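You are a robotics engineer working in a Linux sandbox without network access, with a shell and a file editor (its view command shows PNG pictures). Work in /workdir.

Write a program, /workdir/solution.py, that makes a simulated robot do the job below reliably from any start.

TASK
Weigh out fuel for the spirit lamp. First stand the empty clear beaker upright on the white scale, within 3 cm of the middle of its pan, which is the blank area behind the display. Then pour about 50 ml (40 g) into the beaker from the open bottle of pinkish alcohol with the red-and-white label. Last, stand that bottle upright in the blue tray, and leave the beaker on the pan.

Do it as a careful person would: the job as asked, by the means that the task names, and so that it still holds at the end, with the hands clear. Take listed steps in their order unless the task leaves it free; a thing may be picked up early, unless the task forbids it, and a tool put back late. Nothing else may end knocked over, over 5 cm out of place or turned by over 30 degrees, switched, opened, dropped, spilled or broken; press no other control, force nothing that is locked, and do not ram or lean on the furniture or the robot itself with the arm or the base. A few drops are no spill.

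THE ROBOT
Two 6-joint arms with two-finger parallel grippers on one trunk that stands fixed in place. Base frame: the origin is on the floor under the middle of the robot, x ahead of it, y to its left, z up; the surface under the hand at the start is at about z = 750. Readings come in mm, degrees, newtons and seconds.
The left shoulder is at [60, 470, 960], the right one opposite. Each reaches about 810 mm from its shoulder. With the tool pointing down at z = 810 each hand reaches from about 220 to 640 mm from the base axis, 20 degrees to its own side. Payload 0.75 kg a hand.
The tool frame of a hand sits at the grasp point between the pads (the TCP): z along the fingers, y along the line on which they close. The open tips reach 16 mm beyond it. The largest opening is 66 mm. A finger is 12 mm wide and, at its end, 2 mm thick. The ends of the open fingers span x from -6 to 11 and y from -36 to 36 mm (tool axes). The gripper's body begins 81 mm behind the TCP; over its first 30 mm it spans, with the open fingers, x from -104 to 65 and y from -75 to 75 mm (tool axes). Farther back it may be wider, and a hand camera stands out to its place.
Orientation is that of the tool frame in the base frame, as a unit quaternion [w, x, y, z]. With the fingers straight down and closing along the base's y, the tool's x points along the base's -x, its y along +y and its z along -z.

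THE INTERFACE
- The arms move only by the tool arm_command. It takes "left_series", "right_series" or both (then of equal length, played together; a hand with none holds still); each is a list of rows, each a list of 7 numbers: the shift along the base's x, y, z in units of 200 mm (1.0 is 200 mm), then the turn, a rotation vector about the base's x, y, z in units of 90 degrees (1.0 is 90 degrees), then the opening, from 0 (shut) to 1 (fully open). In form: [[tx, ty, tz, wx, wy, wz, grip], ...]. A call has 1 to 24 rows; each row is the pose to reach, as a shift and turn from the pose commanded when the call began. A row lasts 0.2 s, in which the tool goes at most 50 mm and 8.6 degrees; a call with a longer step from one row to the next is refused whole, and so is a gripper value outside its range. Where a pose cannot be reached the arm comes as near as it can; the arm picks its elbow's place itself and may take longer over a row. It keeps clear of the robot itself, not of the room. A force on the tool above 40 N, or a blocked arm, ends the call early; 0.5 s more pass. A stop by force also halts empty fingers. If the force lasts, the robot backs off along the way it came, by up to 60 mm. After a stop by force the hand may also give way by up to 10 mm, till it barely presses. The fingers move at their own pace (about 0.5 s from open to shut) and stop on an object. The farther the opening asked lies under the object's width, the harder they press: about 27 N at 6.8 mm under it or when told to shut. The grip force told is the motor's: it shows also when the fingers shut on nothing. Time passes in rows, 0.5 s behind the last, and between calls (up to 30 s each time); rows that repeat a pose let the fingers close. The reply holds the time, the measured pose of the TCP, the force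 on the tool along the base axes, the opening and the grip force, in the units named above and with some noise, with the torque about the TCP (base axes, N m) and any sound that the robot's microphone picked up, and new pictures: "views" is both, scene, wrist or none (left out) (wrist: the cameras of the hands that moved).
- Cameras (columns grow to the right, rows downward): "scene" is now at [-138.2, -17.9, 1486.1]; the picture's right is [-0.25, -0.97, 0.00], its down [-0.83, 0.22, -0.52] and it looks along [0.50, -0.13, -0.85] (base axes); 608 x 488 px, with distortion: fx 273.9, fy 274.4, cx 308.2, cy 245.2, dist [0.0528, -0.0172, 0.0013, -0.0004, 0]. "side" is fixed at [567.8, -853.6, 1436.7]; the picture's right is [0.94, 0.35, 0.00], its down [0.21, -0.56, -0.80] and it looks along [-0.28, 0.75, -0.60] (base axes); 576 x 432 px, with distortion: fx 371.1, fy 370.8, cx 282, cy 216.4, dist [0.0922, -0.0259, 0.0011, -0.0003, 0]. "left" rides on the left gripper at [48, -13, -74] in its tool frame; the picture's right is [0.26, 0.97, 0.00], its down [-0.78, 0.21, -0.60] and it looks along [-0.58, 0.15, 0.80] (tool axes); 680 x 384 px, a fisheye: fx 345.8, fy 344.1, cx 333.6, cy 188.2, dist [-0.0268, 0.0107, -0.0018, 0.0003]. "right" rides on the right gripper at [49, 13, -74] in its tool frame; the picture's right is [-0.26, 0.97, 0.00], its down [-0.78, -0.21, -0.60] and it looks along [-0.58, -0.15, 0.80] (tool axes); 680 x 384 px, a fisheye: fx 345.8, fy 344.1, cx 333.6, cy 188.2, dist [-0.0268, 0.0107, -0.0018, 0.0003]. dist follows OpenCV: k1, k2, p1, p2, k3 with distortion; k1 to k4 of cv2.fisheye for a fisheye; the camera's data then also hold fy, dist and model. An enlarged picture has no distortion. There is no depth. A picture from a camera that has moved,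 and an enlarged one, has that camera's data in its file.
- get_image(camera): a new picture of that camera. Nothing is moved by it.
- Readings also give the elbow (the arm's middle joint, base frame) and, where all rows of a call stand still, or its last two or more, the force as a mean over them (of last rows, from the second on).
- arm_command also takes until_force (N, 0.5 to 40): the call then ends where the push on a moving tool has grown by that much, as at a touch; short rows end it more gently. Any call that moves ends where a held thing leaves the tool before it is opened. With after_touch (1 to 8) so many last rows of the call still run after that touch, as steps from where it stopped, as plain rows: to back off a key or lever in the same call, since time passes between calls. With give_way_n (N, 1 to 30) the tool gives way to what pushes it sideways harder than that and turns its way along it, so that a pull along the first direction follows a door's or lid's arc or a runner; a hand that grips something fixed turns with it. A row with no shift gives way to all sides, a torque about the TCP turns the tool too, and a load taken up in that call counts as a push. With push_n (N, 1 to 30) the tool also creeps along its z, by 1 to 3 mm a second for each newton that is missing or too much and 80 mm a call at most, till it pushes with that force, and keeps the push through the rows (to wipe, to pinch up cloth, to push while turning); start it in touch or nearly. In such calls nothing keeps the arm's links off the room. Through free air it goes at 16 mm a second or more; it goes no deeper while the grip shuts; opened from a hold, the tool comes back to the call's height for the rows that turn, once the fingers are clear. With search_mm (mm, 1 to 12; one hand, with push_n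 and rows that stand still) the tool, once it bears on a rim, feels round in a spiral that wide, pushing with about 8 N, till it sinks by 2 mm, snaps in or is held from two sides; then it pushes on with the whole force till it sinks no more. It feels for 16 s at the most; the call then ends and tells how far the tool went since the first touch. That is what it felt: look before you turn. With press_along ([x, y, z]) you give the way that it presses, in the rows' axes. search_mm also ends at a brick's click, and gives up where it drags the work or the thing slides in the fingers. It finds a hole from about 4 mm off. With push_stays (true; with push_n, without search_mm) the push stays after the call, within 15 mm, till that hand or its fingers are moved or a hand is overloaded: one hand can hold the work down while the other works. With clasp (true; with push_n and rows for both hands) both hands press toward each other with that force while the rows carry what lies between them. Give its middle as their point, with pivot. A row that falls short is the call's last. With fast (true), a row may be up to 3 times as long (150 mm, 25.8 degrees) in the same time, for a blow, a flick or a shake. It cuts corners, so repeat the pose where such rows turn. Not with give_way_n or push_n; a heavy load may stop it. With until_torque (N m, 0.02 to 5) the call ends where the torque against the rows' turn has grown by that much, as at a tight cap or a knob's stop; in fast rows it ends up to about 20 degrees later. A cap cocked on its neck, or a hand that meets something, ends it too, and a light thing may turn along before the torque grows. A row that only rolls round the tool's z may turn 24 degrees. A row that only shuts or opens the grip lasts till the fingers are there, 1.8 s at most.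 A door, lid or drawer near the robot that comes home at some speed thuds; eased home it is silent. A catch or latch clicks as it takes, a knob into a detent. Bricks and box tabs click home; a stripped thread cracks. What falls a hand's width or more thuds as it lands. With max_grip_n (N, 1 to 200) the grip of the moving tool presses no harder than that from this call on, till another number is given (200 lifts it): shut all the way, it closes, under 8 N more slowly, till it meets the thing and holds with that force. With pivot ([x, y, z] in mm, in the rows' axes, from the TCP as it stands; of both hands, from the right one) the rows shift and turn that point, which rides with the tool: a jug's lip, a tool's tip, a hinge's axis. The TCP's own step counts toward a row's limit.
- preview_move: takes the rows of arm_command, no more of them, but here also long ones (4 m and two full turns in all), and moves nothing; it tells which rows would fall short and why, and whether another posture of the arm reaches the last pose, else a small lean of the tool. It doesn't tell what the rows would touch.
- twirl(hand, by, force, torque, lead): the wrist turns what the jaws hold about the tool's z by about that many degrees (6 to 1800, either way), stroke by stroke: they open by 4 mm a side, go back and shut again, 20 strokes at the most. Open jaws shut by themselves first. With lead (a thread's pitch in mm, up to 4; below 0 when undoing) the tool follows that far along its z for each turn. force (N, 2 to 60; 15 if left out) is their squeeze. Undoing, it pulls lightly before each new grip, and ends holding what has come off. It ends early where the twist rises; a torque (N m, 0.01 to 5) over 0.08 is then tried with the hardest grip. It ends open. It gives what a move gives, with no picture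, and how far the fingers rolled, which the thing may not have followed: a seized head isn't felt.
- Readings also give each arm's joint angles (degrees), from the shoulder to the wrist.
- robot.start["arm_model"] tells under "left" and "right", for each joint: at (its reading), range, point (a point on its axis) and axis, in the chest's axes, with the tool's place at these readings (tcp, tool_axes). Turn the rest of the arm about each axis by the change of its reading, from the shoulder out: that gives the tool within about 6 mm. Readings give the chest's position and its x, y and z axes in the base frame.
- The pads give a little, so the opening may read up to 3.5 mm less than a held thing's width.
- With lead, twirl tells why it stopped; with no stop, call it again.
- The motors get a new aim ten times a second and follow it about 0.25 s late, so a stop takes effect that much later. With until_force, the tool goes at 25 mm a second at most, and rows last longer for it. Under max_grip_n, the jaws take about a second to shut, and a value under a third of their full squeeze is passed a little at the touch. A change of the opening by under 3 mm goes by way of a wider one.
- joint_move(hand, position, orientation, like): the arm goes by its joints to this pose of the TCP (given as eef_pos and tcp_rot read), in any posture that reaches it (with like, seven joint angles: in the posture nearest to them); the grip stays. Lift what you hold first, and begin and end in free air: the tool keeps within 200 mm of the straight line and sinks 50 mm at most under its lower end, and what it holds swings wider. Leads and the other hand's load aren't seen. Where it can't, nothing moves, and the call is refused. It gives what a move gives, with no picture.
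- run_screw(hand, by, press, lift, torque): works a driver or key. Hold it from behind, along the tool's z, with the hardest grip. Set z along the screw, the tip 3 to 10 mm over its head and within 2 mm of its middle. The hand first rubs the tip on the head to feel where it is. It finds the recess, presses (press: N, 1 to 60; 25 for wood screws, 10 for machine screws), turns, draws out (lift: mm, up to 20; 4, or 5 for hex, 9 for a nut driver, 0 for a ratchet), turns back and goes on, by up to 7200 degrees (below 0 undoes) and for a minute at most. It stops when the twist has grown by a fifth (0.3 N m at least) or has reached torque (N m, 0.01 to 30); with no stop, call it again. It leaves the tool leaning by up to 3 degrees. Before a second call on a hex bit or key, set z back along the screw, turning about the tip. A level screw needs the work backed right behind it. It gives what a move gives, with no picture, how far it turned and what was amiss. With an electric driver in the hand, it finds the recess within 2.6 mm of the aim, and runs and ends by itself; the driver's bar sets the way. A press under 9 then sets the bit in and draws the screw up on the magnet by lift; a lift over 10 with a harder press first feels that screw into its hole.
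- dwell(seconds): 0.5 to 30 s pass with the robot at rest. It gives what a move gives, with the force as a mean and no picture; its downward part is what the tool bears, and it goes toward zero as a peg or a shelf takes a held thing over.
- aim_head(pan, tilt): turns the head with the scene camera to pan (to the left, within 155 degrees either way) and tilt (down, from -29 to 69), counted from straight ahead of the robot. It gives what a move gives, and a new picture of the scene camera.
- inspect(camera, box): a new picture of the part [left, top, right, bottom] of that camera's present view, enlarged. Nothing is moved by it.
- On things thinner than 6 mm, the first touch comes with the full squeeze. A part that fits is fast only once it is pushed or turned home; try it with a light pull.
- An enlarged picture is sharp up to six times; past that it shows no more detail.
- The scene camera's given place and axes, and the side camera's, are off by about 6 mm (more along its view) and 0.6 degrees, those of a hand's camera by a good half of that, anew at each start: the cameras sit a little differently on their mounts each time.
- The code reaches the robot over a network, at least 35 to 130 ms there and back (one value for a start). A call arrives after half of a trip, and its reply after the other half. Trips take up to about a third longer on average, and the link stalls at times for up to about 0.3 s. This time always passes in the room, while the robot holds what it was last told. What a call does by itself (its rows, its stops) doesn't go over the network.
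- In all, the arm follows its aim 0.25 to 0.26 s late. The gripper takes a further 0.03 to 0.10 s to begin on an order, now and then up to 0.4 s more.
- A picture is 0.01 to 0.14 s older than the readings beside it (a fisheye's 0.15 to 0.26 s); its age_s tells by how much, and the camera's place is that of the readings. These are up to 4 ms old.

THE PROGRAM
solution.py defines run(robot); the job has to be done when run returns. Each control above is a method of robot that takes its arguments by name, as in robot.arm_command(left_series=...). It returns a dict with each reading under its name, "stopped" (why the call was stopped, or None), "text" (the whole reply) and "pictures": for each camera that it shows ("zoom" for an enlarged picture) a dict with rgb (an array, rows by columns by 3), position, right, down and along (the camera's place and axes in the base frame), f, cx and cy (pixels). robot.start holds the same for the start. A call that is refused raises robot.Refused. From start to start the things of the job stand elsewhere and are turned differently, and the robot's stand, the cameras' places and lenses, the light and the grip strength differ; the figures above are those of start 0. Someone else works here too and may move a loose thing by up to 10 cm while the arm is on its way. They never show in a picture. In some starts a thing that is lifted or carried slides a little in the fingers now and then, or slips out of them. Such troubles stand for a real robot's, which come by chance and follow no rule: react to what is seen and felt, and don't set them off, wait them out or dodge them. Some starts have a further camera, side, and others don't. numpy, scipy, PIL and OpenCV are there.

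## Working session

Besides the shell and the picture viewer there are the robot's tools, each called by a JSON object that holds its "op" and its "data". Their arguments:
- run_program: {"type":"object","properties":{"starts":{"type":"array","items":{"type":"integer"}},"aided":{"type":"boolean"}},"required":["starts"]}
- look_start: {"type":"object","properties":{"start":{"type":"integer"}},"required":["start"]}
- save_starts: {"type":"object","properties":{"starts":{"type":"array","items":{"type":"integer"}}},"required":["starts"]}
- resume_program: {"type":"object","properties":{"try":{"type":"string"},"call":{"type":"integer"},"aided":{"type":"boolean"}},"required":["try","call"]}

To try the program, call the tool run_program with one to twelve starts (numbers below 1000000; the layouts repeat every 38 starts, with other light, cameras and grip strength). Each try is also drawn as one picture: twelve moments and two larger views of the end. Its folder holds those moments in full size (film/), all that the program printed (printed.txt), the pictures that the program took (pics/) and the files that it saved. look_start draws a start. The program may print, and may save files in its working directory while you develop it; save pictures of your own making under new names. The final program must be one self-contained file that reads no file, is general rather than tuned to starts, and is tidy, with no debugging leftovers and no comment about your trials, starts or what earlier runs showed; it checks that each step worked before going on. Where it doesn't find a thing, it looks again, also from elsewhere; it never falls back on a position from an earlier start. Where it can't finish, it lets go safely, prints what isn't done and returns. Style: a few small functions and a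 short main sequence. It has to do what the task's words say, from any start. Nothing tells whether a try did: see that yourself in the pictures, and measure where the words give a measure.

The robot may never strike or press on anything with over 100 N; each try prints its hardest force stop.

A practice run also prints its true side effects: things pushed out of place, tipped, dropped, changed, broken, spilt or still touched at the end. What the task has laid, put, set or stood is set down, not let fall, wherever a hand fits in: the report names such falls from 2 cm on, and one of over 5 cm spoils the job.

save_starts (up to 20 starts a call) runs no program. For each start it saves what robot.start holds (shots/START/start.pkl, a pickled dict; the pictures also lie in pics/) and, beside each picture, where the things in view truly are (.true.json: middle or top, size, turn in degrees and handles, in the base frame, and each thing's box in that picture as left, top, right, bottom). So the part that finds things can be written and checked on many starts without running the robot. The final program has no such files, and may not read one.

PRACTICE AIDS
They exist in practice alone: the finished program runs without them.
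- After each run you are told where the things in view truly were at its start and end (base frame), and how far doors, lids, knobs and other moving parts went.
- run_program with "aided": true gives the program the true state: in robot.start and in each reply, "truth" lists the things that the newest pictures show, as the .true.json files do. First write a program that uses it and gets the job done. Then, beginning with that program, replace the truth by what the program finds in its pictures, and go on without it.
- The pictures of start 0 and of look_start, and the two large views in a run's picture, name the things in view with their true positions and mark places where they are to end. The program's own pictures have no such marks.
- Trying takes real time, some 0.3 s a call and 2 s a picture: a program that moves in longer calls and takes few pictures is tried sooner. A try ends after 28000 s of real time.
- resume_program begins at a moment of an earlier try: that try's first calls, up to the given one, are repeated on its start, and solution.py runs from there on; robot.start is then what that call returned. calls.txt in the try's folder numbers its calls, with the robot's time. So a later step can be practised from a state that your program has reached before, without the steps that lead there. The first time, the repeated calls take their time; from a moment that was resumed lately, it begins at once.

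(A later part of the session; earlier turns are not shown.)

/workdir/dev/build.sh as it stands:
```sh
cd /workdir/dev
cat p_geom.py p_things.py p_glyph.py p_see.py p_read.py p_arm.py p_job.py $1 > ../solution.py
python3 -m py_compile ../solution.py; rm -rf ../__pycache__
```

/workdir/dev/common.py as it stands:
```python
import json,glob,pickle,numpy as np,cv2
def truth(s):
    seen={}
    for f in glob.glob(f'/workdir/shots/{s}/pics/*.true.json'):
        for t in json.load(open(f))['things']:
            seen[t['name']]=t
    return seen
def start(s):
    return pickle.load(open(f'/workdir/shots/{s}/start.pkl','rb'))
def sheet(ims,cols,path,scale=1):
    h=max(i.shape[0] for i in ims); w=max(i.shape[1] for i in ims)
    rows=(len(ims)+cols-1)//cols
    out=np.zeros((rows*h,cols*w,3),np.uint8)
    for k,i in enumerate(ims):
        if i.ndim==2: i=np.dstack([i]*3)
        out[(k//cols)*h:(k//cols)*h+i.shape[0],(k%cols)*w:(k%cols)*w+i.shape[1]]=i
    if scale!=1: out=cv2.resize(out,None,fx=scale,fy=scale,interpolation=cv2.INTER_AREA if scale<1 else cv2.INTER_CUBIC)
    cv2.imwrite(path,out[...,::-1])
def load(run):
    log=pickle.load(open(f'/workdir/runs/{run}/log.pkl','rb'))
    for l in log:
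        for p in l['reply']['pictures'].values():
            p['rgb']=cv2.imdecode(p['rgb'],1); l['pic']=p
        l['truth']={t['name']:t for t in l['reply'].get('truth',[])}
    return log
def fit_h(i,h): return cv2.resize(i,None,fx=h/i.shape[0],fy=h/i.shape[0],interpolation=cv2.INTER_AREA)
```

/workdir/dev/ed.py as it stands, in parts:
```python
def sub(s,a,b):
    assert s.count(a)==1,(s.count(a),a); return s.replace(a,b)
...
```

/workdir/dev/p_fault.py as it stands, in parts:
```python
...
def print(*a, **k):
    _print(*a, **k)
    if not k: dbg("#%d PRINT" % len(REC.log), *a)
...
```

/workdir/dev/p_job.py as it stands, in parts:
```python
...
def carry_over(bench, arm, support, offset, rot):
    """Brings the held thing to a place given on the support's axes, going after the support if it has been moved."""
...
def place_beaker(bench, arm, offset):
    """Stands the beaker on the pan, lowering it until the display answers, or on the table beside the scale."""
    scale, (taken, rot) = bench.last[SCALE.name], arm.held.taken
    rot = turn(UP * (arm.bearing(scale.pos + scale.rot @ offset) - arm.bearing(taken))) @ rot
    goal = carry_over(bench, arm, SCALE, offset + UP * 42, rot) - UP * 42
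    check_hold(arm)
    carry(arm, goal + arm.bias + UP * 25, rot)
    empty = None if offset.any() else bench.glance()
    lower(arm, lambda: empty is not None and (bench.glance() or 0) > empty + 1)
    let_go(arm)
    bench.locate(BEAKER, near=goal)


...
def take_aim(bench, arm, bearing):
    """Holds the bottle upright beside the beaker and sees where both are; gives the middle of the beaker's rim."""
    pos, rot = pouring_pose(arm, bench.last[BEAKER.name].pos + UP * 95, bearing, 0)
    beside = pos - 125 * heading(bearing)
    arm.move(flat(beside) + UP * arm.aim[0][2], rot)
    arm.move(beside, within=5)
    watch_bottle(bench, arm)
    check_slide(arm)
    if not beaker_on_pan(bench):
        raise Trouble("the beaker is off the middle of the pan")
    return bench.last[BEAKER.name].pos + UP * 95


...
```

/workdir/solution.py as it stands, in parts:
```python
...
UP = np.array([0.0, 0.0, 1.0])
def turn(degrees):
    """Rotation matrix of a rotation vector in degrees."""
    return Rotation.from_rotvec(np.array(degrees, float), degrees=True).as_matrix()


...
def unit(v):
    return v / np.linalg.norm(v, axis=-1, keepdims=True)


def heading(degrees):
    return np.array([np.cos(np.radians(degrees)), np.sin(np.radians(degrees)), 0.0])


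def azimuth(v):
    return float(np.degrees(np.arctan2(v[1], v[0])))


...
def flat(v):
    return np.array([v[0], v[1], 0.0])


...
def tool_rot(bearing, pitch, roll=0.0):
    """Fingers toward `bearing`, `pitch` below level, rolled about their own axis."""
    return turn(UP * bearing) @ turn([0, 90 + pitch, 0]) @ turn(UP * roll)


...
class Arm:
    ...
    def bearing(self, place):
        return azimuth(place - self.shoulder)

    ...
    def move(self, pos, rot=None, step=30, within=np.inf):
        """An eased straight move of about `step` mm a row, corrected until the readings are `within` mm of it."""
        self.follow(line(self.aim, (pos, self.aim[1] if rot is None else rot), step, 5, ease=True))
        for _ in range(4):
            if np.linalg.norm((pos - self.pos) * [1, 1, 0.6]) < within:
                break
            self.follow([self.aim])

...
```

```bash
cd /workdir/dev; cat p_geom.py | sed -n 1,70p; cat ed.py
```

```text
"""Weighs out lamp fuel: beaker onto the scale, 40 g of alcohol into it, bottle into the tray.

Things are found by fitting their outlines to the pictures; the pour is metered by reading the scale's display.
Lengths are in mm and angles in degrees, in the base frame unless said otherwise.
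"""
from types import SimpleNamespace

import cv2
import numpy as np
from scipy.spatial.transform import Rotation

UP = np.array([0.0, 0.0, 1.0])


def turn(degrees):
    """Rotation matrix of a rotation vector in degrees."""
    return Rotation.from_rotvec(np.array(degrees, float), degrees=True).as_matrix()


def turn_between(a, b):
    """Rotation vector in degrees that takes orientation a to b."""
    return Rotation.from_matrix(b @ a.T).as_rotvec(degrees=True)


def unit(v):
    return v / np.linalg.norm(v, axis=-1, keepdims=True)


def heading(degrees):
    return np.array([np.cos(np.radians(degrees)), np.sin(np.radians(degrees)), 0.0])


def azimuth(v):
    return float(np.degrees(np.arctan2(v[1], v[0])))


def angle(a, b):
    return float(np.degrees(np.arccos(np.clip(unit(a) @ unit(b), -1, 1))))


def flat(v):
    return np.array([v[0], v[1], 0.0])


def leaning(a, b):
    """The shortest turn that takes direction a to b."""
    return turn(np.cross(a, b) / max(np.linalg.norm(np.cross(a, b)), 1e-9) * angle(a, b))


def tool_rot(bearing, pitch, roll=0.0):
    """Fingers toward `bearing`, `pitch` below level, rolled about their own axis."""
    return turn(UP * bearing) @ turn([0, 90 + pitch, 0]) @ turn(UP * roll)


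def project(cam, points):
    """Pixels of base-frame points in a plain, fisheye or enlarged picture."""
    d = np.asarray(points, float) - cam["position"]
    x, y, z = d @ cam["right"], d @ cam["down"], d @ cam["along"]
    k = cam.get("dist")
    if k is None:
        u, v = x / z, y / z
    elif cam["model"] == "fisheye":
        r = np.maximum(np.hypot(x, y), 1e-9)
        a = np.arctan2(r, z)
        s = a * np.polyval([k[3], k[2], k[1], k[0], 1], a * a) / r
        u, v = x * s, y * s
    else:
        x, y = x / z, y / z
        r2 = x * x + y * y
        s = np.polyval([k[4], k[1], k[0], 1], r2)
def sub(s,a,b):
    assert s.count(a)==1,(s.count(a),a); return s.replace(a,b)
def block(s,a,b,new):
    i=s.index(a); j=s.index(b,i) if b else len(s); return s[:i]+new+s[j:]
```

{"op": "save_starts", "data": {"starts": [20,21,22,23,24,25,26,27,28,29,30,31,32,33,34,35,36,37]}}

```text
shots/20: start.pkl, pics/000_scene.true.json, pics/000_right.true.json, pics/000_left.true.json, pics/000_side.true.json
shots/21: start.pkl, pics/000_scene.true.json, pics/000_right.true.json, pics/000_left.true.json, pics/000_side.true.json
shots/22: start.pkl, pics/000_scene.true.json, pics/000_right.true.json, pics/000_left.true.json, pics/000_side.true.json
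shots/23: start.pkl, pics/000_scene.true.json, pics/000_right.true.json, pics/000_left.true.json, pics/000_side.true.json
shots/24: start.pkl, pics/000_scene.true.json, pics/000_right.true.json, pics/000_left.true.json, pics/000_side.true.json
shots/25: start.pkl, pics/000_scene.true.json, pics/000_right.true.json, pics/000_left.true.json, pics/000_side.true.json
shots/26: start.pkl, pics/000_scene.true.json, pics/000_right.true.json, pics/000_left.true.json, pics/000_side.true.json
shots/27: start.pkl, pics/000_scene.true.json, pics/000_right.true.json, pics/000_left.true.json, pics/000_side.true.json
shots/28: start.pkl, pics/000_scene.true.json, pics/000_right.true.json, pics/000_left.true.json, pics/000_side.true.json
shots/29: start.pkl, pics/000_scene.true.json, pics/000_right.true.json, pics/000_left.true.json, pics/000_side.true.json
shots/30: start.pkl, pics/000_scene.true.json, pics/000_right.true.json, pics/000_left.true.json, pics/000_side.true.json
shots/31: start.pkl, pics/000_scene.true.json, pics/000_right.true.json, pics/000_left.true.json, pics/000_side.true.json
shots/32: start.pkl, pics/000_scene.true.json, pics/000_right.true.json, pics/000_left.true.json, pics/000_side.true.json
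shots/33: start.pkl, pics/000_scene.true.json, pics/000_right.true.json, pics/000_left.true.json, pics/000_side.true.json
shots/34: start.pkl, pics/000_scene.true.json, pics/000_right.true.json, pics/000_left.true.json, pics/000_side.true.json
shots/35: start.pkl, pics/000_scene.true.json, pics/000_right.true.json, pics/000_left.true.json, pics/000_side.true.json
shots/36: start.pkl, pics/000_scene.true.json, pics/000_right.true.json, pics/000_left.true.json, pics/000_side.true.json
shots/37: start.pkl, pics/000_scene.true.json, pics/000_right.true.json, pics/000_left.true.json, pics/000_side.true.json
```

```bash
cd /workdir/dev; cat > t16.py <<'E'
import json,glob,numpy as np,sys
sys.path.insert(0,'/workdir')
import solution as S
from solution import *
sh=np.array([60,-470,960.])
def boxdist(p,c,yaw,h):
    R=turn(UP*yaw); q=np.abs((p-c)@R)[:2]-h
    return np.linalg.norm(np.maximum(q,0))+min(q.max(),0)
for s in range(38):
    T={}
    for f in glob.glob('/workdir/shots/%d/pics/*.true.json'%s):
        for t in json.load(open(f))['things']: T[t['name']]=t
    pan=np.array(T['kitchen scale pan']['top'])
    g=lambda n:np.array(T[n]['centre']) if n in T else None
    bk,bo,tr=g('water beaker'),g('alcohol bottle'),g('blue job tray')
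    b=azimuth(pan-sh)+12
    pouring=tool_rot(b,25,-95); up=tool_rot(b,25); ax=pouring@up.T@UP
    mouth=pan+UP*95-10*unit(flat(ax))+UP*55
    tcp=mouth-83*ax
    beside=tcp-125*heading(b)
    line_=[bo+(beside-bo)*k for k in np.linspace(0,1,30)]
    dt=min(boxdist(p,tr,T['blue job tray']['yaw'],np.array([80,55])) for p in line_)-28 if tr is not None else np.nan
    db=min(np.linalg.norm(flat(p-pan)) for p in line_)-28-36
    print(s,pan[:2],'beaker',(bk-pan)[:2].round(),'bottle',(bo-pan)[:2].round() if bo is not None else None,'beside',(beside-pan).round(),'gap tray %.0f beaker %.0f'%(dt,db), 'bowl',(g('green mixing bowl')-pan)[:2] if g('green mixing bowl') is not None else '')
E
python3 t16.py; rm -rf ../__pycache__
```

```text
0 [418.  -2.] beaker [ -2. 220.] bottle [ -39. -292.] beside [  39. -114.  141.] gap tray 64 beaker 56 bowl [162. 110.]
1 [ 418. -113.] beaker [-16. 209.] bottle [ -70. -296.] beside [  23. -118.  141.] gap tray 75 beaker 56 bowl [162. 110.]
2 [ 418. -134.] beaker [-121.  185.] bottle [ -82. -308.] beside [  20. -119.  141.] gap tray 15 beaker 56 bowl 
3 [418.  18.] beaker [-101.  244.] bottle [ -33. -262.] beside [  41. -113.  141.] gap tray -2 beaker 56 bowl [162. 110.]
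4 [368.   2.] beaker [-57. 176.] bottle [-128. -214.] beside [  47. -111.  141.] gap tray 74 beaker 56 bowl [162. 110.]
5 [468.  66.] beaker [-90. 249.] bottle [-156. -174.] beside [  39. -114.  141.] gap tray 80 beaker 56 bowl [162. 110.]
6 [368. -11.] beaker [ 38. 199.] bottle [ -34. -178.] beside [  46. -111.  141.] gap tray nan beaker 56 bowl [162. 110.]
7 [468. -91.] beaker [ 20. 200.] bottle [-125. -195.] beside [  19. -119.  141.] gap tray nan beaker 56 bowl [162. 110.]
8 [418. -54.] beaker [-116.  254.] bottle [   1. -272.] beside [  32. -116.  141.] gap tray 25 beaker 56 bowl [162. 110.]
9 [ 418. -138.] beaker [ 57. 278.] bottle [ -70. -216.] beside [  19. -119.  141.] gap tray nan beaker 56 bowl [162. 110.]
10 [ 418. -104.] beaker [ -4. 226.] bottle [-132. -141.] beside [  25. -118.  141.] gap tray 64 beaker 56 bowl [162. 110.]
11 [ 468. -101.] beaker [-40. 262.] bottle [ -87. -190.] beside [  18. -119.  141.] gap tray 98 beaker 56 bowl [162. 110.]
12 [418. -97.] beaker [  0. 277.] bottle [ -96. -249.] beside [  26. -118.  141.] gap tray 68 beaker 56 bowl [162. 110.]
13 [372.   0.] beaker [-71. 257.] bottle [ -66. -212.] beside [  46. -111.  141.] gap tray 33 beaker 56 bowl [167. 101.]
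14 [418. 104.] beaker [-113.  191.] bottle [ -93. -164.] beside [  50. -110.  141.] gap tray nan beaker 56 bowl [162. 110.]
15 [336.   0.] beaker [ 46. 144.] bottle [ -29. -170.] beside [  52. -108.  141.] gap tray 153 beaker 56 bowl [162. 110.]
16 [468. -44.] beaker [-40. 294.] bottle [-119. -139.] beside [  26. -118.  141.] gap tray 91 beaker 56 bowl [162. 110.]
17 [339.  50.] beaker [-33. 238.] bottle [ -28. -298.] beside [  57. -106.  141.] gap tray 98 beaker 56 bowl [162. 110.]
18 [418.  -8.] beaker [-42. 289.] bottle [ -64. -227.] beside [  38. -114.  141.] gap tray 50 beaker 56 bowl [162. 110.]
19 [468. -43.] beaker [-60. 197.] bottle [-144. -172.] beside [  26. -118.  141.] gap tray 39 beaker 56 bowl [162. 110.]
20 [418.   1.] beaker [ 20. 241.] bottle [ -59. -208.] beside [  39. -114.  141.] gap tray 7 beaker 56 bowl [162. 110.]
21 [418. -84.] beaker [  5. 207.] bottle [-101. -256.] beside [  28. -117.  141.] gap tray 117 beaker 56 bowl [162. 110.]
22 [ 468. -138.] beaker [-17. 179.] bottle [ -97. -303.] beside [  11. -120.  141.] gap tray 101 beaker 56 bowl 
23 [356.   0.] beaker [ 54. 231.] bottle [ -29. -278.] beside [  49. -110.  141.] gap tray 94 beaker 56 bowl [162. 110.]
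24 [ 418. -118.] beaker [ 76. 262.] bottle [ -41. -188.] beside [  22. -118.  141.] gap tray -5 beaker 56 bowl [162. 110.]
25 [326. -50.] beaker [-40. 204.] bottle [ -20. -185.] beside [  49. -110.  141.] gap tray 103 beaker 56 bowl [162. 110.]
26 [ 418. -136.] beaker [ 27. 298.] bottle [  74. -151.] beside [  19. -119.  141.] gap tray nan beaker 56 bowl [162. 110.]
27 [ 418. -163.] beaker [-67. 242.] bottle [ -32. -170.] beside [  14. -120.  141.] gap tray 36 beaker 56 bowl [162. 110.]
28 [ 418. -145.] beaker [-125.  260.] bottle [ -74. -261.] beside [  18. -119.  141.] gap tray 37 beaker 56 bowl [162. 110.]
29 [368.  50.] beaker [ 23. 228.] bottle [ -42. -260.] beside [  52. -109.  141.] gap tray 125 beaker 56 bowl [162. 110.]
30 [ 418. -127.] beaker [-45. 256.] bottle [-116. -144.] beside [  21. -119.  141.] gap tray 82 beaker 56 bowl [162. 110.]
31 [418.  16.] beaker [-10. 290.] bottle [ -32. -260.] beside [  41. -113.  141.] gap tray nan beaker 56 bowl [162. 110.]
32 [418. -41.] beaker [-59. 278.] bottle [ -43. -307.] beside [  34. -116.  141.] gap tray 37 beaker 56 bowl [162. 110.]
33 [414.   0.] beaker [-39. 211.] bottle [ -98. -321.] beside [  40. -114.  141.] gap tray -58 beaker 56 bowl [162. 110.]
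34 [468. -28.] beaker [-98. 219.] bottle [  11. -159.] beside [  28. -117.  141.] gap tray 45 beaker 56 bowl 
35 [418. -39.] beaker [-125.  219.] bottle [-152. -286.] beside [  34. -115.  141.] gap tray 68 beaker 56 bowl [162. 110.]
36 [ 418. -112.] beaker [-30. 203.] bottle [ -59. -212.] beside [  23. -118.  141.] gap tray 90 beaker 56 bowl [162. 110.]
37 [430. -50.] beaker [ 74. 248.] bottle [ -85. -160.] beside [  31. -116.  141.] gap tray 3 beaker 56 bowl [162. 110.]
```

```bash
cd /workdir/dev; python3 - <<'E'
from ed import *
s=open('p_job.py').read()
s=sub(s,'''    rot = turn(UP * (arm.bearing(scale.pos + scale.rot @ offset) - arm.bearing(taken))) @ rot
    goal = carry_over(''','''    rot = turn(UP * (arm.bearing(scale.pos + scale.rot @ offset) - arm.bearing(taken))) @ rot
    behind = (taken - arm.bias - scale.pos) @ scale.rot[:, 0]
    if behind > 10:  # Carried low, the beaker has to keep to the front of the table, clear of what stands behind the scale.
        arm.move(arm.aim[0] - behind * scale.rot[:, 0], step=15)
    goal = carry_over(''')
s=sub(s,'''    arm.move(flat(beside) + UP * arm.aim[0][2], rot)
''','''    arm.move(arm.aim[0] + UP * 25, step=10)
    arm.move(flat(beside) + UP * arm.aim[0][2], rot)
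''')
open('p_job.py','w').write(s)
E
sh build.sh; diff final_v1.py ../solution.py; md5sum ../solution.py
```

```text
613a614,616
>     behind = (taken - arm.bias - scale.pos) @ scale.rot[:, 0]
>     if behind > 10:  # Carried low, the beaker has to keep to the front of the table, clear of what stands behind the scale.
>         arm.move(arm.aim[0] - behind * scale.rot[:, 0], step=15)
701a705
>     arm.move(arm.aim[0] + UP * 25, step=10)
898e925c8ee2d788e622316752b1bc74  ../solution.py
```

{"op": "run_program", "data": {"starts": [37,75,113], "aided": false}}

```text
start 37: the program ran to its end; ended at 260 s after 230 calls; force stops 0; side effects: none; picture: runs/021_start37/film.png
truly, at the start (base frame, mm): water beaker middle [504.0, 198.0, 798.0], turned 33.0 degrees; kitchen scale pan top [430.0, -50.0, 768.0], turned -90.0 degrees; alcohol bottle middle [345.0, -210.0, 829.0], turned -148.0 degrees; finished tray top [505.0, -241.0, 754.0], turned 25.0 degrees; kitchen scale tare button middle [326.0, -105.0, 769.0], slid to -0.0 (shut 0.0, open 2.0); kitchen scale middle [412.0, -50.0, 759.0], turned -90.0 degrees; blue job tray middle [505.0, -241.0, 765.0], turned 25.0 degrees; green mixing bowl middle [592.0, 60.0, 788.0], turned -90.0 degrees; plaster mixing spatula middle [645.0, -59.0, 755.0], turned -28.0 degrees
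truly, at the end (base frame, mm): water beaker middle [427.0, -54.0, 816.0], turned 8.0 degrees; kitchen scale pan top [430.0, -50.0, 768.0], turned -90.0 degrees; alcohol bottle middle [505.0, -238.0, 833.0], turned -145.0 degrees; finished tray top [505.0, -241.0, 754.0], turned 25.0 degrees; yellow note middle [742.0, -632.0, 1027.0], turned -90.0 degrees; white plastic dish middle [755.0, -614.0, 1067.0], turned -90.0 degrees; blue job tray middle [505.0, -241.0, 765.0], turned 25.0 degrees; black phone middle [763.0, -480.0, 829.0], turned -46.0 degrees; beige note middle [743.0, -747.0, 1012.0], turned -90.0 degrees; grey phone stand middle [759.0, -591.0, 766.0], turned -96.0 degrees; cream note middle [735.0, -828.0, 1012.0], turned -90.0 degrees
truly, parts that move: kitchen scale tare button slides from 0 (shut) to 2 (open) mm: -0 at the start, -0 to -0 on the way, -0 at the end; articulator upper arm turns from 0 (shut) to 115 (open) degrees: -0 at the start, -0 to -0 on the way, -0 at the end; top bench drawer unit drawer slides from 0 (shut) to 495 (open) mm: 0 at the start, 0 to 0 on the way, 0 at the end; second bench drawer unit drawer slides from 0 (shut) to 495 (open) mm: 0 at the start, 0 to 0 on the way, 0 at the end
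the bottle has slid down in the fingers
Done: 39 g poured.

start 75: the program ran to its end; ended at 577 s after 510 calls; force stops 1, the hardest at 40 N; side effects: alcohol bottle tipped; spilled 83 ml or g; something was spilt; picture: runs/021_start75/film.png
truly, at the start (base frame, mm): water beaker middle [504.0, 198.0, 798.0], turned 33.0 degrees; kitchen scale pan top [430.0, -50.0, 768.0], turned -90.0 degrees; alcohol bottle middle [345.0, -210.0, 829.0], turned -148.0 degrees; finished tray top [505.0, -241.0, 754.0], turned 25.0 degrees; kitchen scale middle [412.0, -50.0, 759.0], turned -90.0 degrees; kitchen scale tare button middle [326.0, -105.0, 769.0], slid to -0.0 (shut 0.0, open 2.0); green mixing bowl middle [592.0, 60.0, 788.0], turned -90.0 degrees; blue job tray middle [505.0, -241.0, 765.0], turned 25.0 degrees; plaster mixing spatula middle [645.0, -59.0, 755.0], turned -28.0 degrees
truly, at the end (base frame, mm): water beaker middle [425.0, -53.0, 816.0], turned 2.0 degrees; kitchen scale pan top [430.0, -50.0, 768.0], turned -90.0 degrees; alcohol bottle middle [310.0, -253.0, 778.0], turned 144.0 degrees; finished tray top [515.0, -251.0, 754.0], turned 33.0 degrees; yellow note middle [742.0, -632.0, 1027.0], turned -90.0 degrees; white plastic dish middle [755.0, -614.0, 1067.0], turned -90.0 degrees; blue job tray middle [515.0, -251.0, 765.0], turned 33.0 degrees; black phone middle [763.0, -480.0, 829.0], turned -46.0 degrees; beige note middle [743.0, -747.0, 1012.0], turned -90.0 degrees; grey phone stand middle [758.0, -591.0, 766.0], turned -96.0 degrees; cream note middle [735.0, -828.0, 1012.0], turned -90.0 degrees
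truly, parts that move: kitchen scale tare button slides from 0 (shut) to 2 (open) mm: -0 at the start, -0 to -0 on the way, -0 at the end; articulator upper arm turns from 0 (shut) to 115 (open) degrees: -0 at the start, -0 to -0 on the way, -0 at the end; top bench drawer unit drawer slides from 0 (shut) to 495 (open) mm: 0 at the start, 0 to 0 on the way, 0 at the end; second bench drawer unit drawer slides from 0 (shut) to 495 (open) mm: 0 at the start, 0 to 0 on the way, 0 at the end
the bottle is not properly in the fingers
the right arm stopped: stopped in row 2 (right hand): the force on the tool passed its limit at 40 N (the readings are from after the stop); the commanded pose is now the measured one
the bottle is not to be seen standing upright
the bottle is not to be seen standing upright
the bottle is not to be seen standing upright
the bottle is not to be seen standing upright
the bottle is not to be seen standing upright
the bottle is not to be seen standing upright
the bottle is not to be seen standing upright
the bottle is not to be seen standing upright
the bottle is not to be seen standing upright
Not done: pour the alcohol; stand the bottle in the tray

start 113: the program ran to its end; ended at 192 s after 179 calls; force stops 0; side effects: none; picture: runs/021_start113/film.png
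truly, at the start (base frame, mm): water beaker middle [504.0, 198.0, 798.0], turned 33.0 degrees; kitchen scale pan top [430.0, -50.0, 768.0], turned -90.0 degrees; alcohol bottle middle [345.0, -210.0, 829.0], turned -148.0 degrees; finished tray top [505.0, -241.0, 754.0], turned 25.0 degrees; kitchen scale tare button middle [326.0, -105.0, 769.0], slid to -0.0 (shut 0.0, open 2.0); kitchen scale middle [412.0, -50.0, 759.0], turned -90.0 degrees; blue job tray middle [505.0, -241.0, 765.0], turned 25.0 degrees; green mixing bowl middle [592.0, 60.0, 788.0], turned -90.0 degrees; plaster mixing spatula middle [645.0, -59.0, 755.0], turned -28.0 degrees
truly, at the end (base frame, mm): water beaker middle [427.0, -52.0, 816.0], turned 4.0 degrees; kitchen scale pan top [430.0, -50.0, 768.0], turned -90.0 degrees; alcohol bottle middle [506.0, -240.0, 833.0], turned -140.0 degrees; finished tray top [505.0, -241.0, 754.0], turned 25.0 degrees; yellow note middle [742.0, -632.0, 1027.0], turned -90.0 degrees; white plastic dish middle [755.0, -614.0, 1067.0], turned -90.0 degrees; blue job tray middle [505.0, -241.0, 765.0], turned 25.0 degrees; black phone middle [763.0, -480.0, 829.0], turned -46.0 degrees; beige note middle [743.0, -747.0, 1012.0], turned -90.0 degrees; grey phone stand middle [758.0, -591.0, 766.0], turned -96.0 degrees; cream note middle [735.0, -828.0, 1012.0], turned -90.0 degrees
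truly, parts that move: kitchen scale tare button slides from 0 (shut) to 2 (open) mm: -0 at the start, -0 to -0 on the way, -0 at the end; articulator upper arm turns from 0 (shut) to 115 (open) degrees: -0 at the start, -0 to -0 on the way, -0 at the end; top bench drawer unit drawer slides from 0 (shut) to 495 (open) mm: 0 at the start, 0 to 0 on the way, 0 at the end; second bench drawer unit drawer slides from 0 (shut) to 495 (open) mm: 0 at the start, 0 to 0 on the way, 0 at the end
Done: 39 g poured.
```

View /workdir/runs/021_start75/film.png

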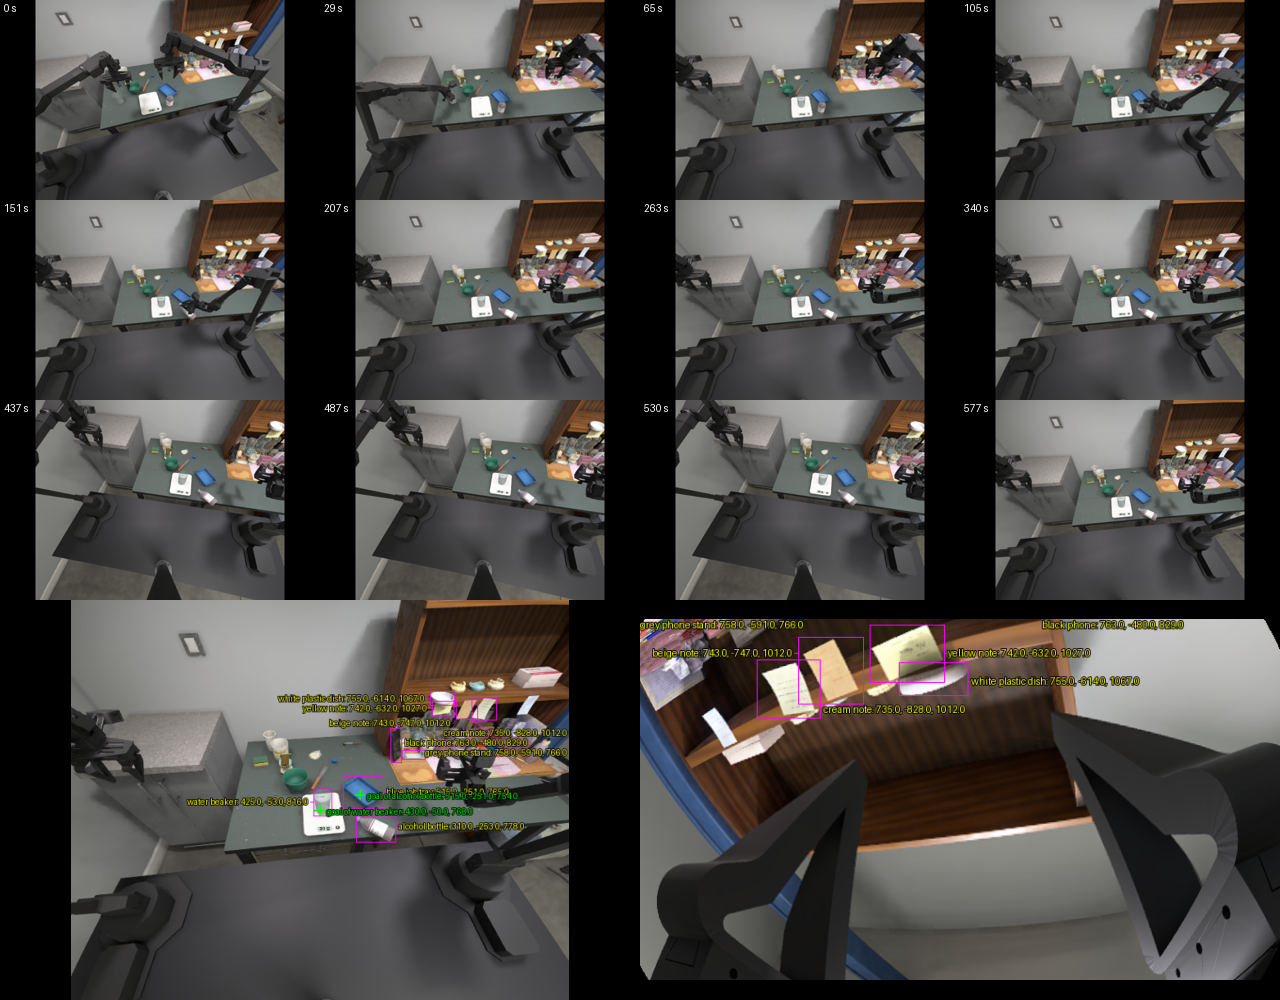

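```bash
cd /workdir/runs/021_start75; awk '{printf "%s:%s:%s ", $1,$2,substr($4,1,5)} NR>=175{exit}' calls.txt; echo; ls pics | grep -v json | tr '\n' ' ' | cut -c1-2500
```

```text
1:3.6:joint 2:5.4:joint 3:6.6:aim_h 4:6.9:inspe 5:8.3:inspe 6:9.8:inspe 7:11.3:inspe 8:12.2:inspe 9:13.1:inspe 10:13.9:inspe 11:17.9:arm_c 12:19.3:arm_c 13:19.4:get_i 14:21.4:arm_c 15:21.6:get_i 16:24.3:arm_c 17:24.4:get_i 18:26.3:arm_c 19:29.4:arm_c 20:29.5:get_i 21:32.6:arm_c 22:32.8:get_i 23:35.4:arm_c 24:37.7:arm_c 25:37.8:inspe 26:39.0:get_i 27:40.7:arm_c 28:40.8:inspe 29:41.9:arm_c 30:42.0:inspe 31:42.8:arm_c 32:42.9:inspe 33:43.7:arm_c 34:43.8:inspe 35:44.7:arm_c 36:44.8:inspe 37:45.6:arm_c 38:45.7:inspe 39:46.8:arm_c 40:46.9:inspe 41:47.7:arm_c 42:47.8:inspe 43:49.2:arm_c 44:51.7:arm_c 45:52.9:arm_c 46:54.8:joint 47:54.9:inspe 48:55.9:inspe 49:56.9:inspe 50:58.4:inspe 51:59.3:inspe 52:59.4:inspe 53:61.0:inspe 54:62.4:inspe 55:64.6:inspe 56:70.1:joint 57:70.2:inspe 58:72.0:previ 59:72.2:previ 60:75.4:arm_c 61:75.5:inspe 62:79.5:arm_c 63:79.5:get_i 64:83.2:arm_c 65:83.3:get_i 66:86.7:arm_c 67:86.8:get_i 68:91.1:arm_c 69:92.3:arm_c 70:92.4:get_i 71:97.7:arm_c 72:97.8:get_i 73:100.2:get_i 74:102.7:get_i 75:105.4:get_i 76:109.7:arm_c 77:111.7:arm_c 78:112.9:arm_c 79:113.8:arm_c 80:113.9:get_i 81:116.3:get_i 82:117.9:get_i 83:120.1:get_i 84:123.3:arm_c 85:123.4:get_i 86:125.4:get_i 87:127.7:get_i 88:129.6:get_i 89:133.2:arm_c 90:133.2:get_i 91:135.3:get_i 92:137.3:get_i 93:139.4:get_i 94:142.4:arm_c 95:142.5:get_i 96:144.3:get_i 97:146.4:get_i 98:148.1:get_i 99:151.1:arm_c 100:152.1:arm_c 101:152.9:arm_c 102:153.8:arm_c 103:154.6:arm_c 104:155.4:arm_c 105:156.2:arm_c 106:157.0:arm_c 107:157.9:arm_c 108:158.7:arm_c 109:160.3:arm_c 110:162.8:arm_c 111:164.6:arm_c 112:167.3:joint 113:167.4:inspe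 114:168.6:inspe 115:169.4:inspe 116:169.5:inspe 117:170.2:inspe 118:170.8:inspe 119:171.3:inspe 120:172.1:inspe 121:172.9:inspe 122:173.7:inspe 123:174.5:inspe 124:175.3:inspe 125:176.1:inspe 126:176.9:inspe 127:178.9:aim_h 128:179.0:inspe 129:179.8:inspe 130:180.6:inspe 131:181.5:inspe 132:182.3:inspe 133:183.1:inspe 134:184.1:inspe 135:186.1:aim_h 136:186.2:inspe 137:187.1:inspe 138:188.0:inspe 139:188.8:inspe 140:189.6:inspe 141:190.4:inspe 142:191.2:inspe 143:192.0:get_i 144:192.1:inspe 145:193.0:inspe 146:193.7:inspe 147:194.5:inspe 148:195.3:inspe 149:196.2:inspe 150:197.0:inspe 151:197.8:get_i 152:197.9:inspe 153:198.9:inspe 154:199.8:inspe 155:200.6:inspe 156:201.5:inspe 157:202.3:inspe 158:203.1:inspe 159:203.9:inspe 160:204.5:inspe 161:204.9:inspe 162:205.0:inspe 163:205.6:inspe 164:206.4:inspe 165:207.2:inspe 166:208.0:inspe 167:208.8:inspe 168:209.5:inspe 169:210.3:inspe 170:211.1:inspe 171:213.0:aim_h 172:213.2:inspe 173:213.9:inspe 174:214.8:inspe 175:215.6:inspe 
000_left.png 000_right.png 000_scene.png 000_side.png 004_scene.png 005_zoom.png 006_zoom.png 007_zoom.png 008_zoom.png 009_zoom.png 011_zoom.png 012_zoom.png 016_left.png 018_left.png 021_left.png 025_left.png 027_left.png 031_zoom.png 032_left.png 035_zoom.png 037_zoom.png 039_zoom.png 041_zoom.png 043_zoom.png 045_zoom.png 048_zoom.png 050_zoom.png 056_zoom.png 057_zoom.png 058_zoom.png 059_zoom.png 061_zoom.png 062_zoom.png 063_zoom.png 064_zoom.png 065_zoom.png 069_zoom.png 074_zoom.png 076_right.png 079_right.png 081_right.png 085_right.png 088_right.png 089_right.png 090_right.png 091_right.png 098_right.png 099_right.png 100_right.png 102_right.png 104_right.png 105_right.png 107_right.png 108_right.png 111_right.png 112_right.png 113_right.png 114_right.png 117_right.png 118_right.png 119_right.png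 120_right.png 137_zoom.png 138_zoom.png 139_zoom.png 141_zoom.png 142_zoom.png 143_zoom.png 144_zoom.png 145_zoom.png 146_zoom.png 147_zoom.png 148_zoom.png 149_zoom.png 150_zoom.png 151_zoom.png 152_scene.png 153_zoom.png 154_zoom.png 155_zoom.png 156_zoom.png 157_zoom.png 158_zoom.png 159_zoom.png 160_scene.png 161_zoom.png 162_zoom.png 163_zoom.png 164_zoom.png 165_zoom.png 166_zoom.png 167_zoom.png 168_side.png 169_zoom.png 170_zoom.png 171_zoom.png 172_zoom.png 173_zoom.png 174_zoom.png 176_zoom.png 177_left.png 178_zoom.png 179_zoom.png 180_zoom.png 181_zoom.png 182_zoom.png 183_zoom.png 184_zoom.png 185_zoom.png 186_zoom.png 187_zoom.png 188_zoom.png 189_zoom.png 190_zoom.png 191_zoom.png 193_zoom.png 194_zoom.png 195_zoom.png 196_zoom.png 197_zoom.png 198_scene.png 199_zoom.png 200_zoom.png 201_zoom.png 202_zoom.png 203_zoom.png 204_zoom.png 205_zoom.png 206_scene.png 207_zoom.png 208_zoom.png 209_zoom.png 210_zoom.png 211_zoom.png 212_zoom.png 213_zoom.png 214_side.png 215_zoom.png 216_zoom.png 217_zoom.png 218_zoom.png 219_zoom.png 220_zoom.png 222_zoom.png 223_left.png 224_zoom.png 225_zoom.png 226_zoom.png 227_zoom.png 228_zoom.png 229_zoom.png 230_zoom.png 231_zoom.png 232_zoom.png 233_zoom.png 234_zoom.png 235_zoom.png 236_zoom.png 238_zoom.png 239_zoom.png 240_zoom.png 241_zoom.png 242_zoom.png 243_zoom.png 244_scene.png 245_zoom.png 246_zoom.png 247_zoom.png 248_zoom.png 249_zoom.png 250_zoom.png 251_zoom.png 252_scene.png 253_zoom.png 254_zoom.png 255_zoom.png 256_zoom.png 257_zoom.png 258_zoom.png 259_zoom.png 260_side.png 261_zoom.png 262_zoom.png 263_zoom.png 264_zoom.png 265_zoom.png 266_zoom.png 267_zoom.png 268_left.png 269_zoom.p
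```

```bash
cd /workdir/dev; python3 - <<'E'
import cv2,json
from common import sheet
ims=[]
for n in (76,79,81,85,88,91,98,102,104,107,111,117):
    im=cv2.imread('/workdir/runs/021_start75/pics/%03d_right.png'%n)[...,::-1]
    j=json.load(open('/workdir/runs/021_start75/pics/%03d_right.json'%n))
    print(n,{k:j[k] for k in j if k in('position','along','time_s','age_s')})
    im=cv2.resize(im,(510,288),interpolation=cv2.INTER_AREA).copy(); cv2.putText(im,str(n),(4,18),0,.6,(255,255,0),2); ims.append(im)
sheet(ims,3,'/workdir/pics/h75.png')
E
```

```text
76 {'position': [247.1, -357.9, 826.8], 'along': [0.6814, 0.7082, 0.1851], 'age_s': 0.212}
79 {'position': [239.1, -307.6, 808.5], 'along': [0.683, 0.7132, 0.1574], 'age_s': 0.209}
81 {'position': [256.6, -285.0, 811.0], 'along': [0.6831, 0.715, 0.149], 'age_s': 0.196}
85 {'position': [276.0, -263.6, 811.3], 'along': [0.6821, 0.7145, 0.1552], 'age_s': 0.196}
88 {'position': [276.2, -261.8, 860.9], 'along': [0.6773, 0.7147, 0.1746], 'age_s': 0.22}
91 {'position': [275.7, -261.9, 861.3], 'along': [0.6775, 0.7142, 0.1759], 'age_s': 0.208}
98 {'position': [389.8, -228.0, 943.7], 'along': [0.6276, 0.7568, 0.1828], 'age_s': 0.198}
102 {'position': [390.6, -226.9, 946.2], 'along': [0.6253, 0.7569, 0.19], 'age_s': 0.189}
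104 {'position': [277.5, -264.1, 882.5], 'along': [0.6809, 0.7069, 0.1917], 'age_s': 0.194}
107 {'position': [277.1, -264.1, 882.3], 'along': [0.68, 0.707, 0.194], 'age_s': 0.198}
111 {'position': [287.9, -248.8, 866.3], 'along': [0.6694, 0.6842, 0.2893], 'age_s': 0.218}
117 {'position': [275.1, -266.5, 882.6], 'along': [0.6775, 0.7128, 0.1812], 'age_s': 0.211}
```

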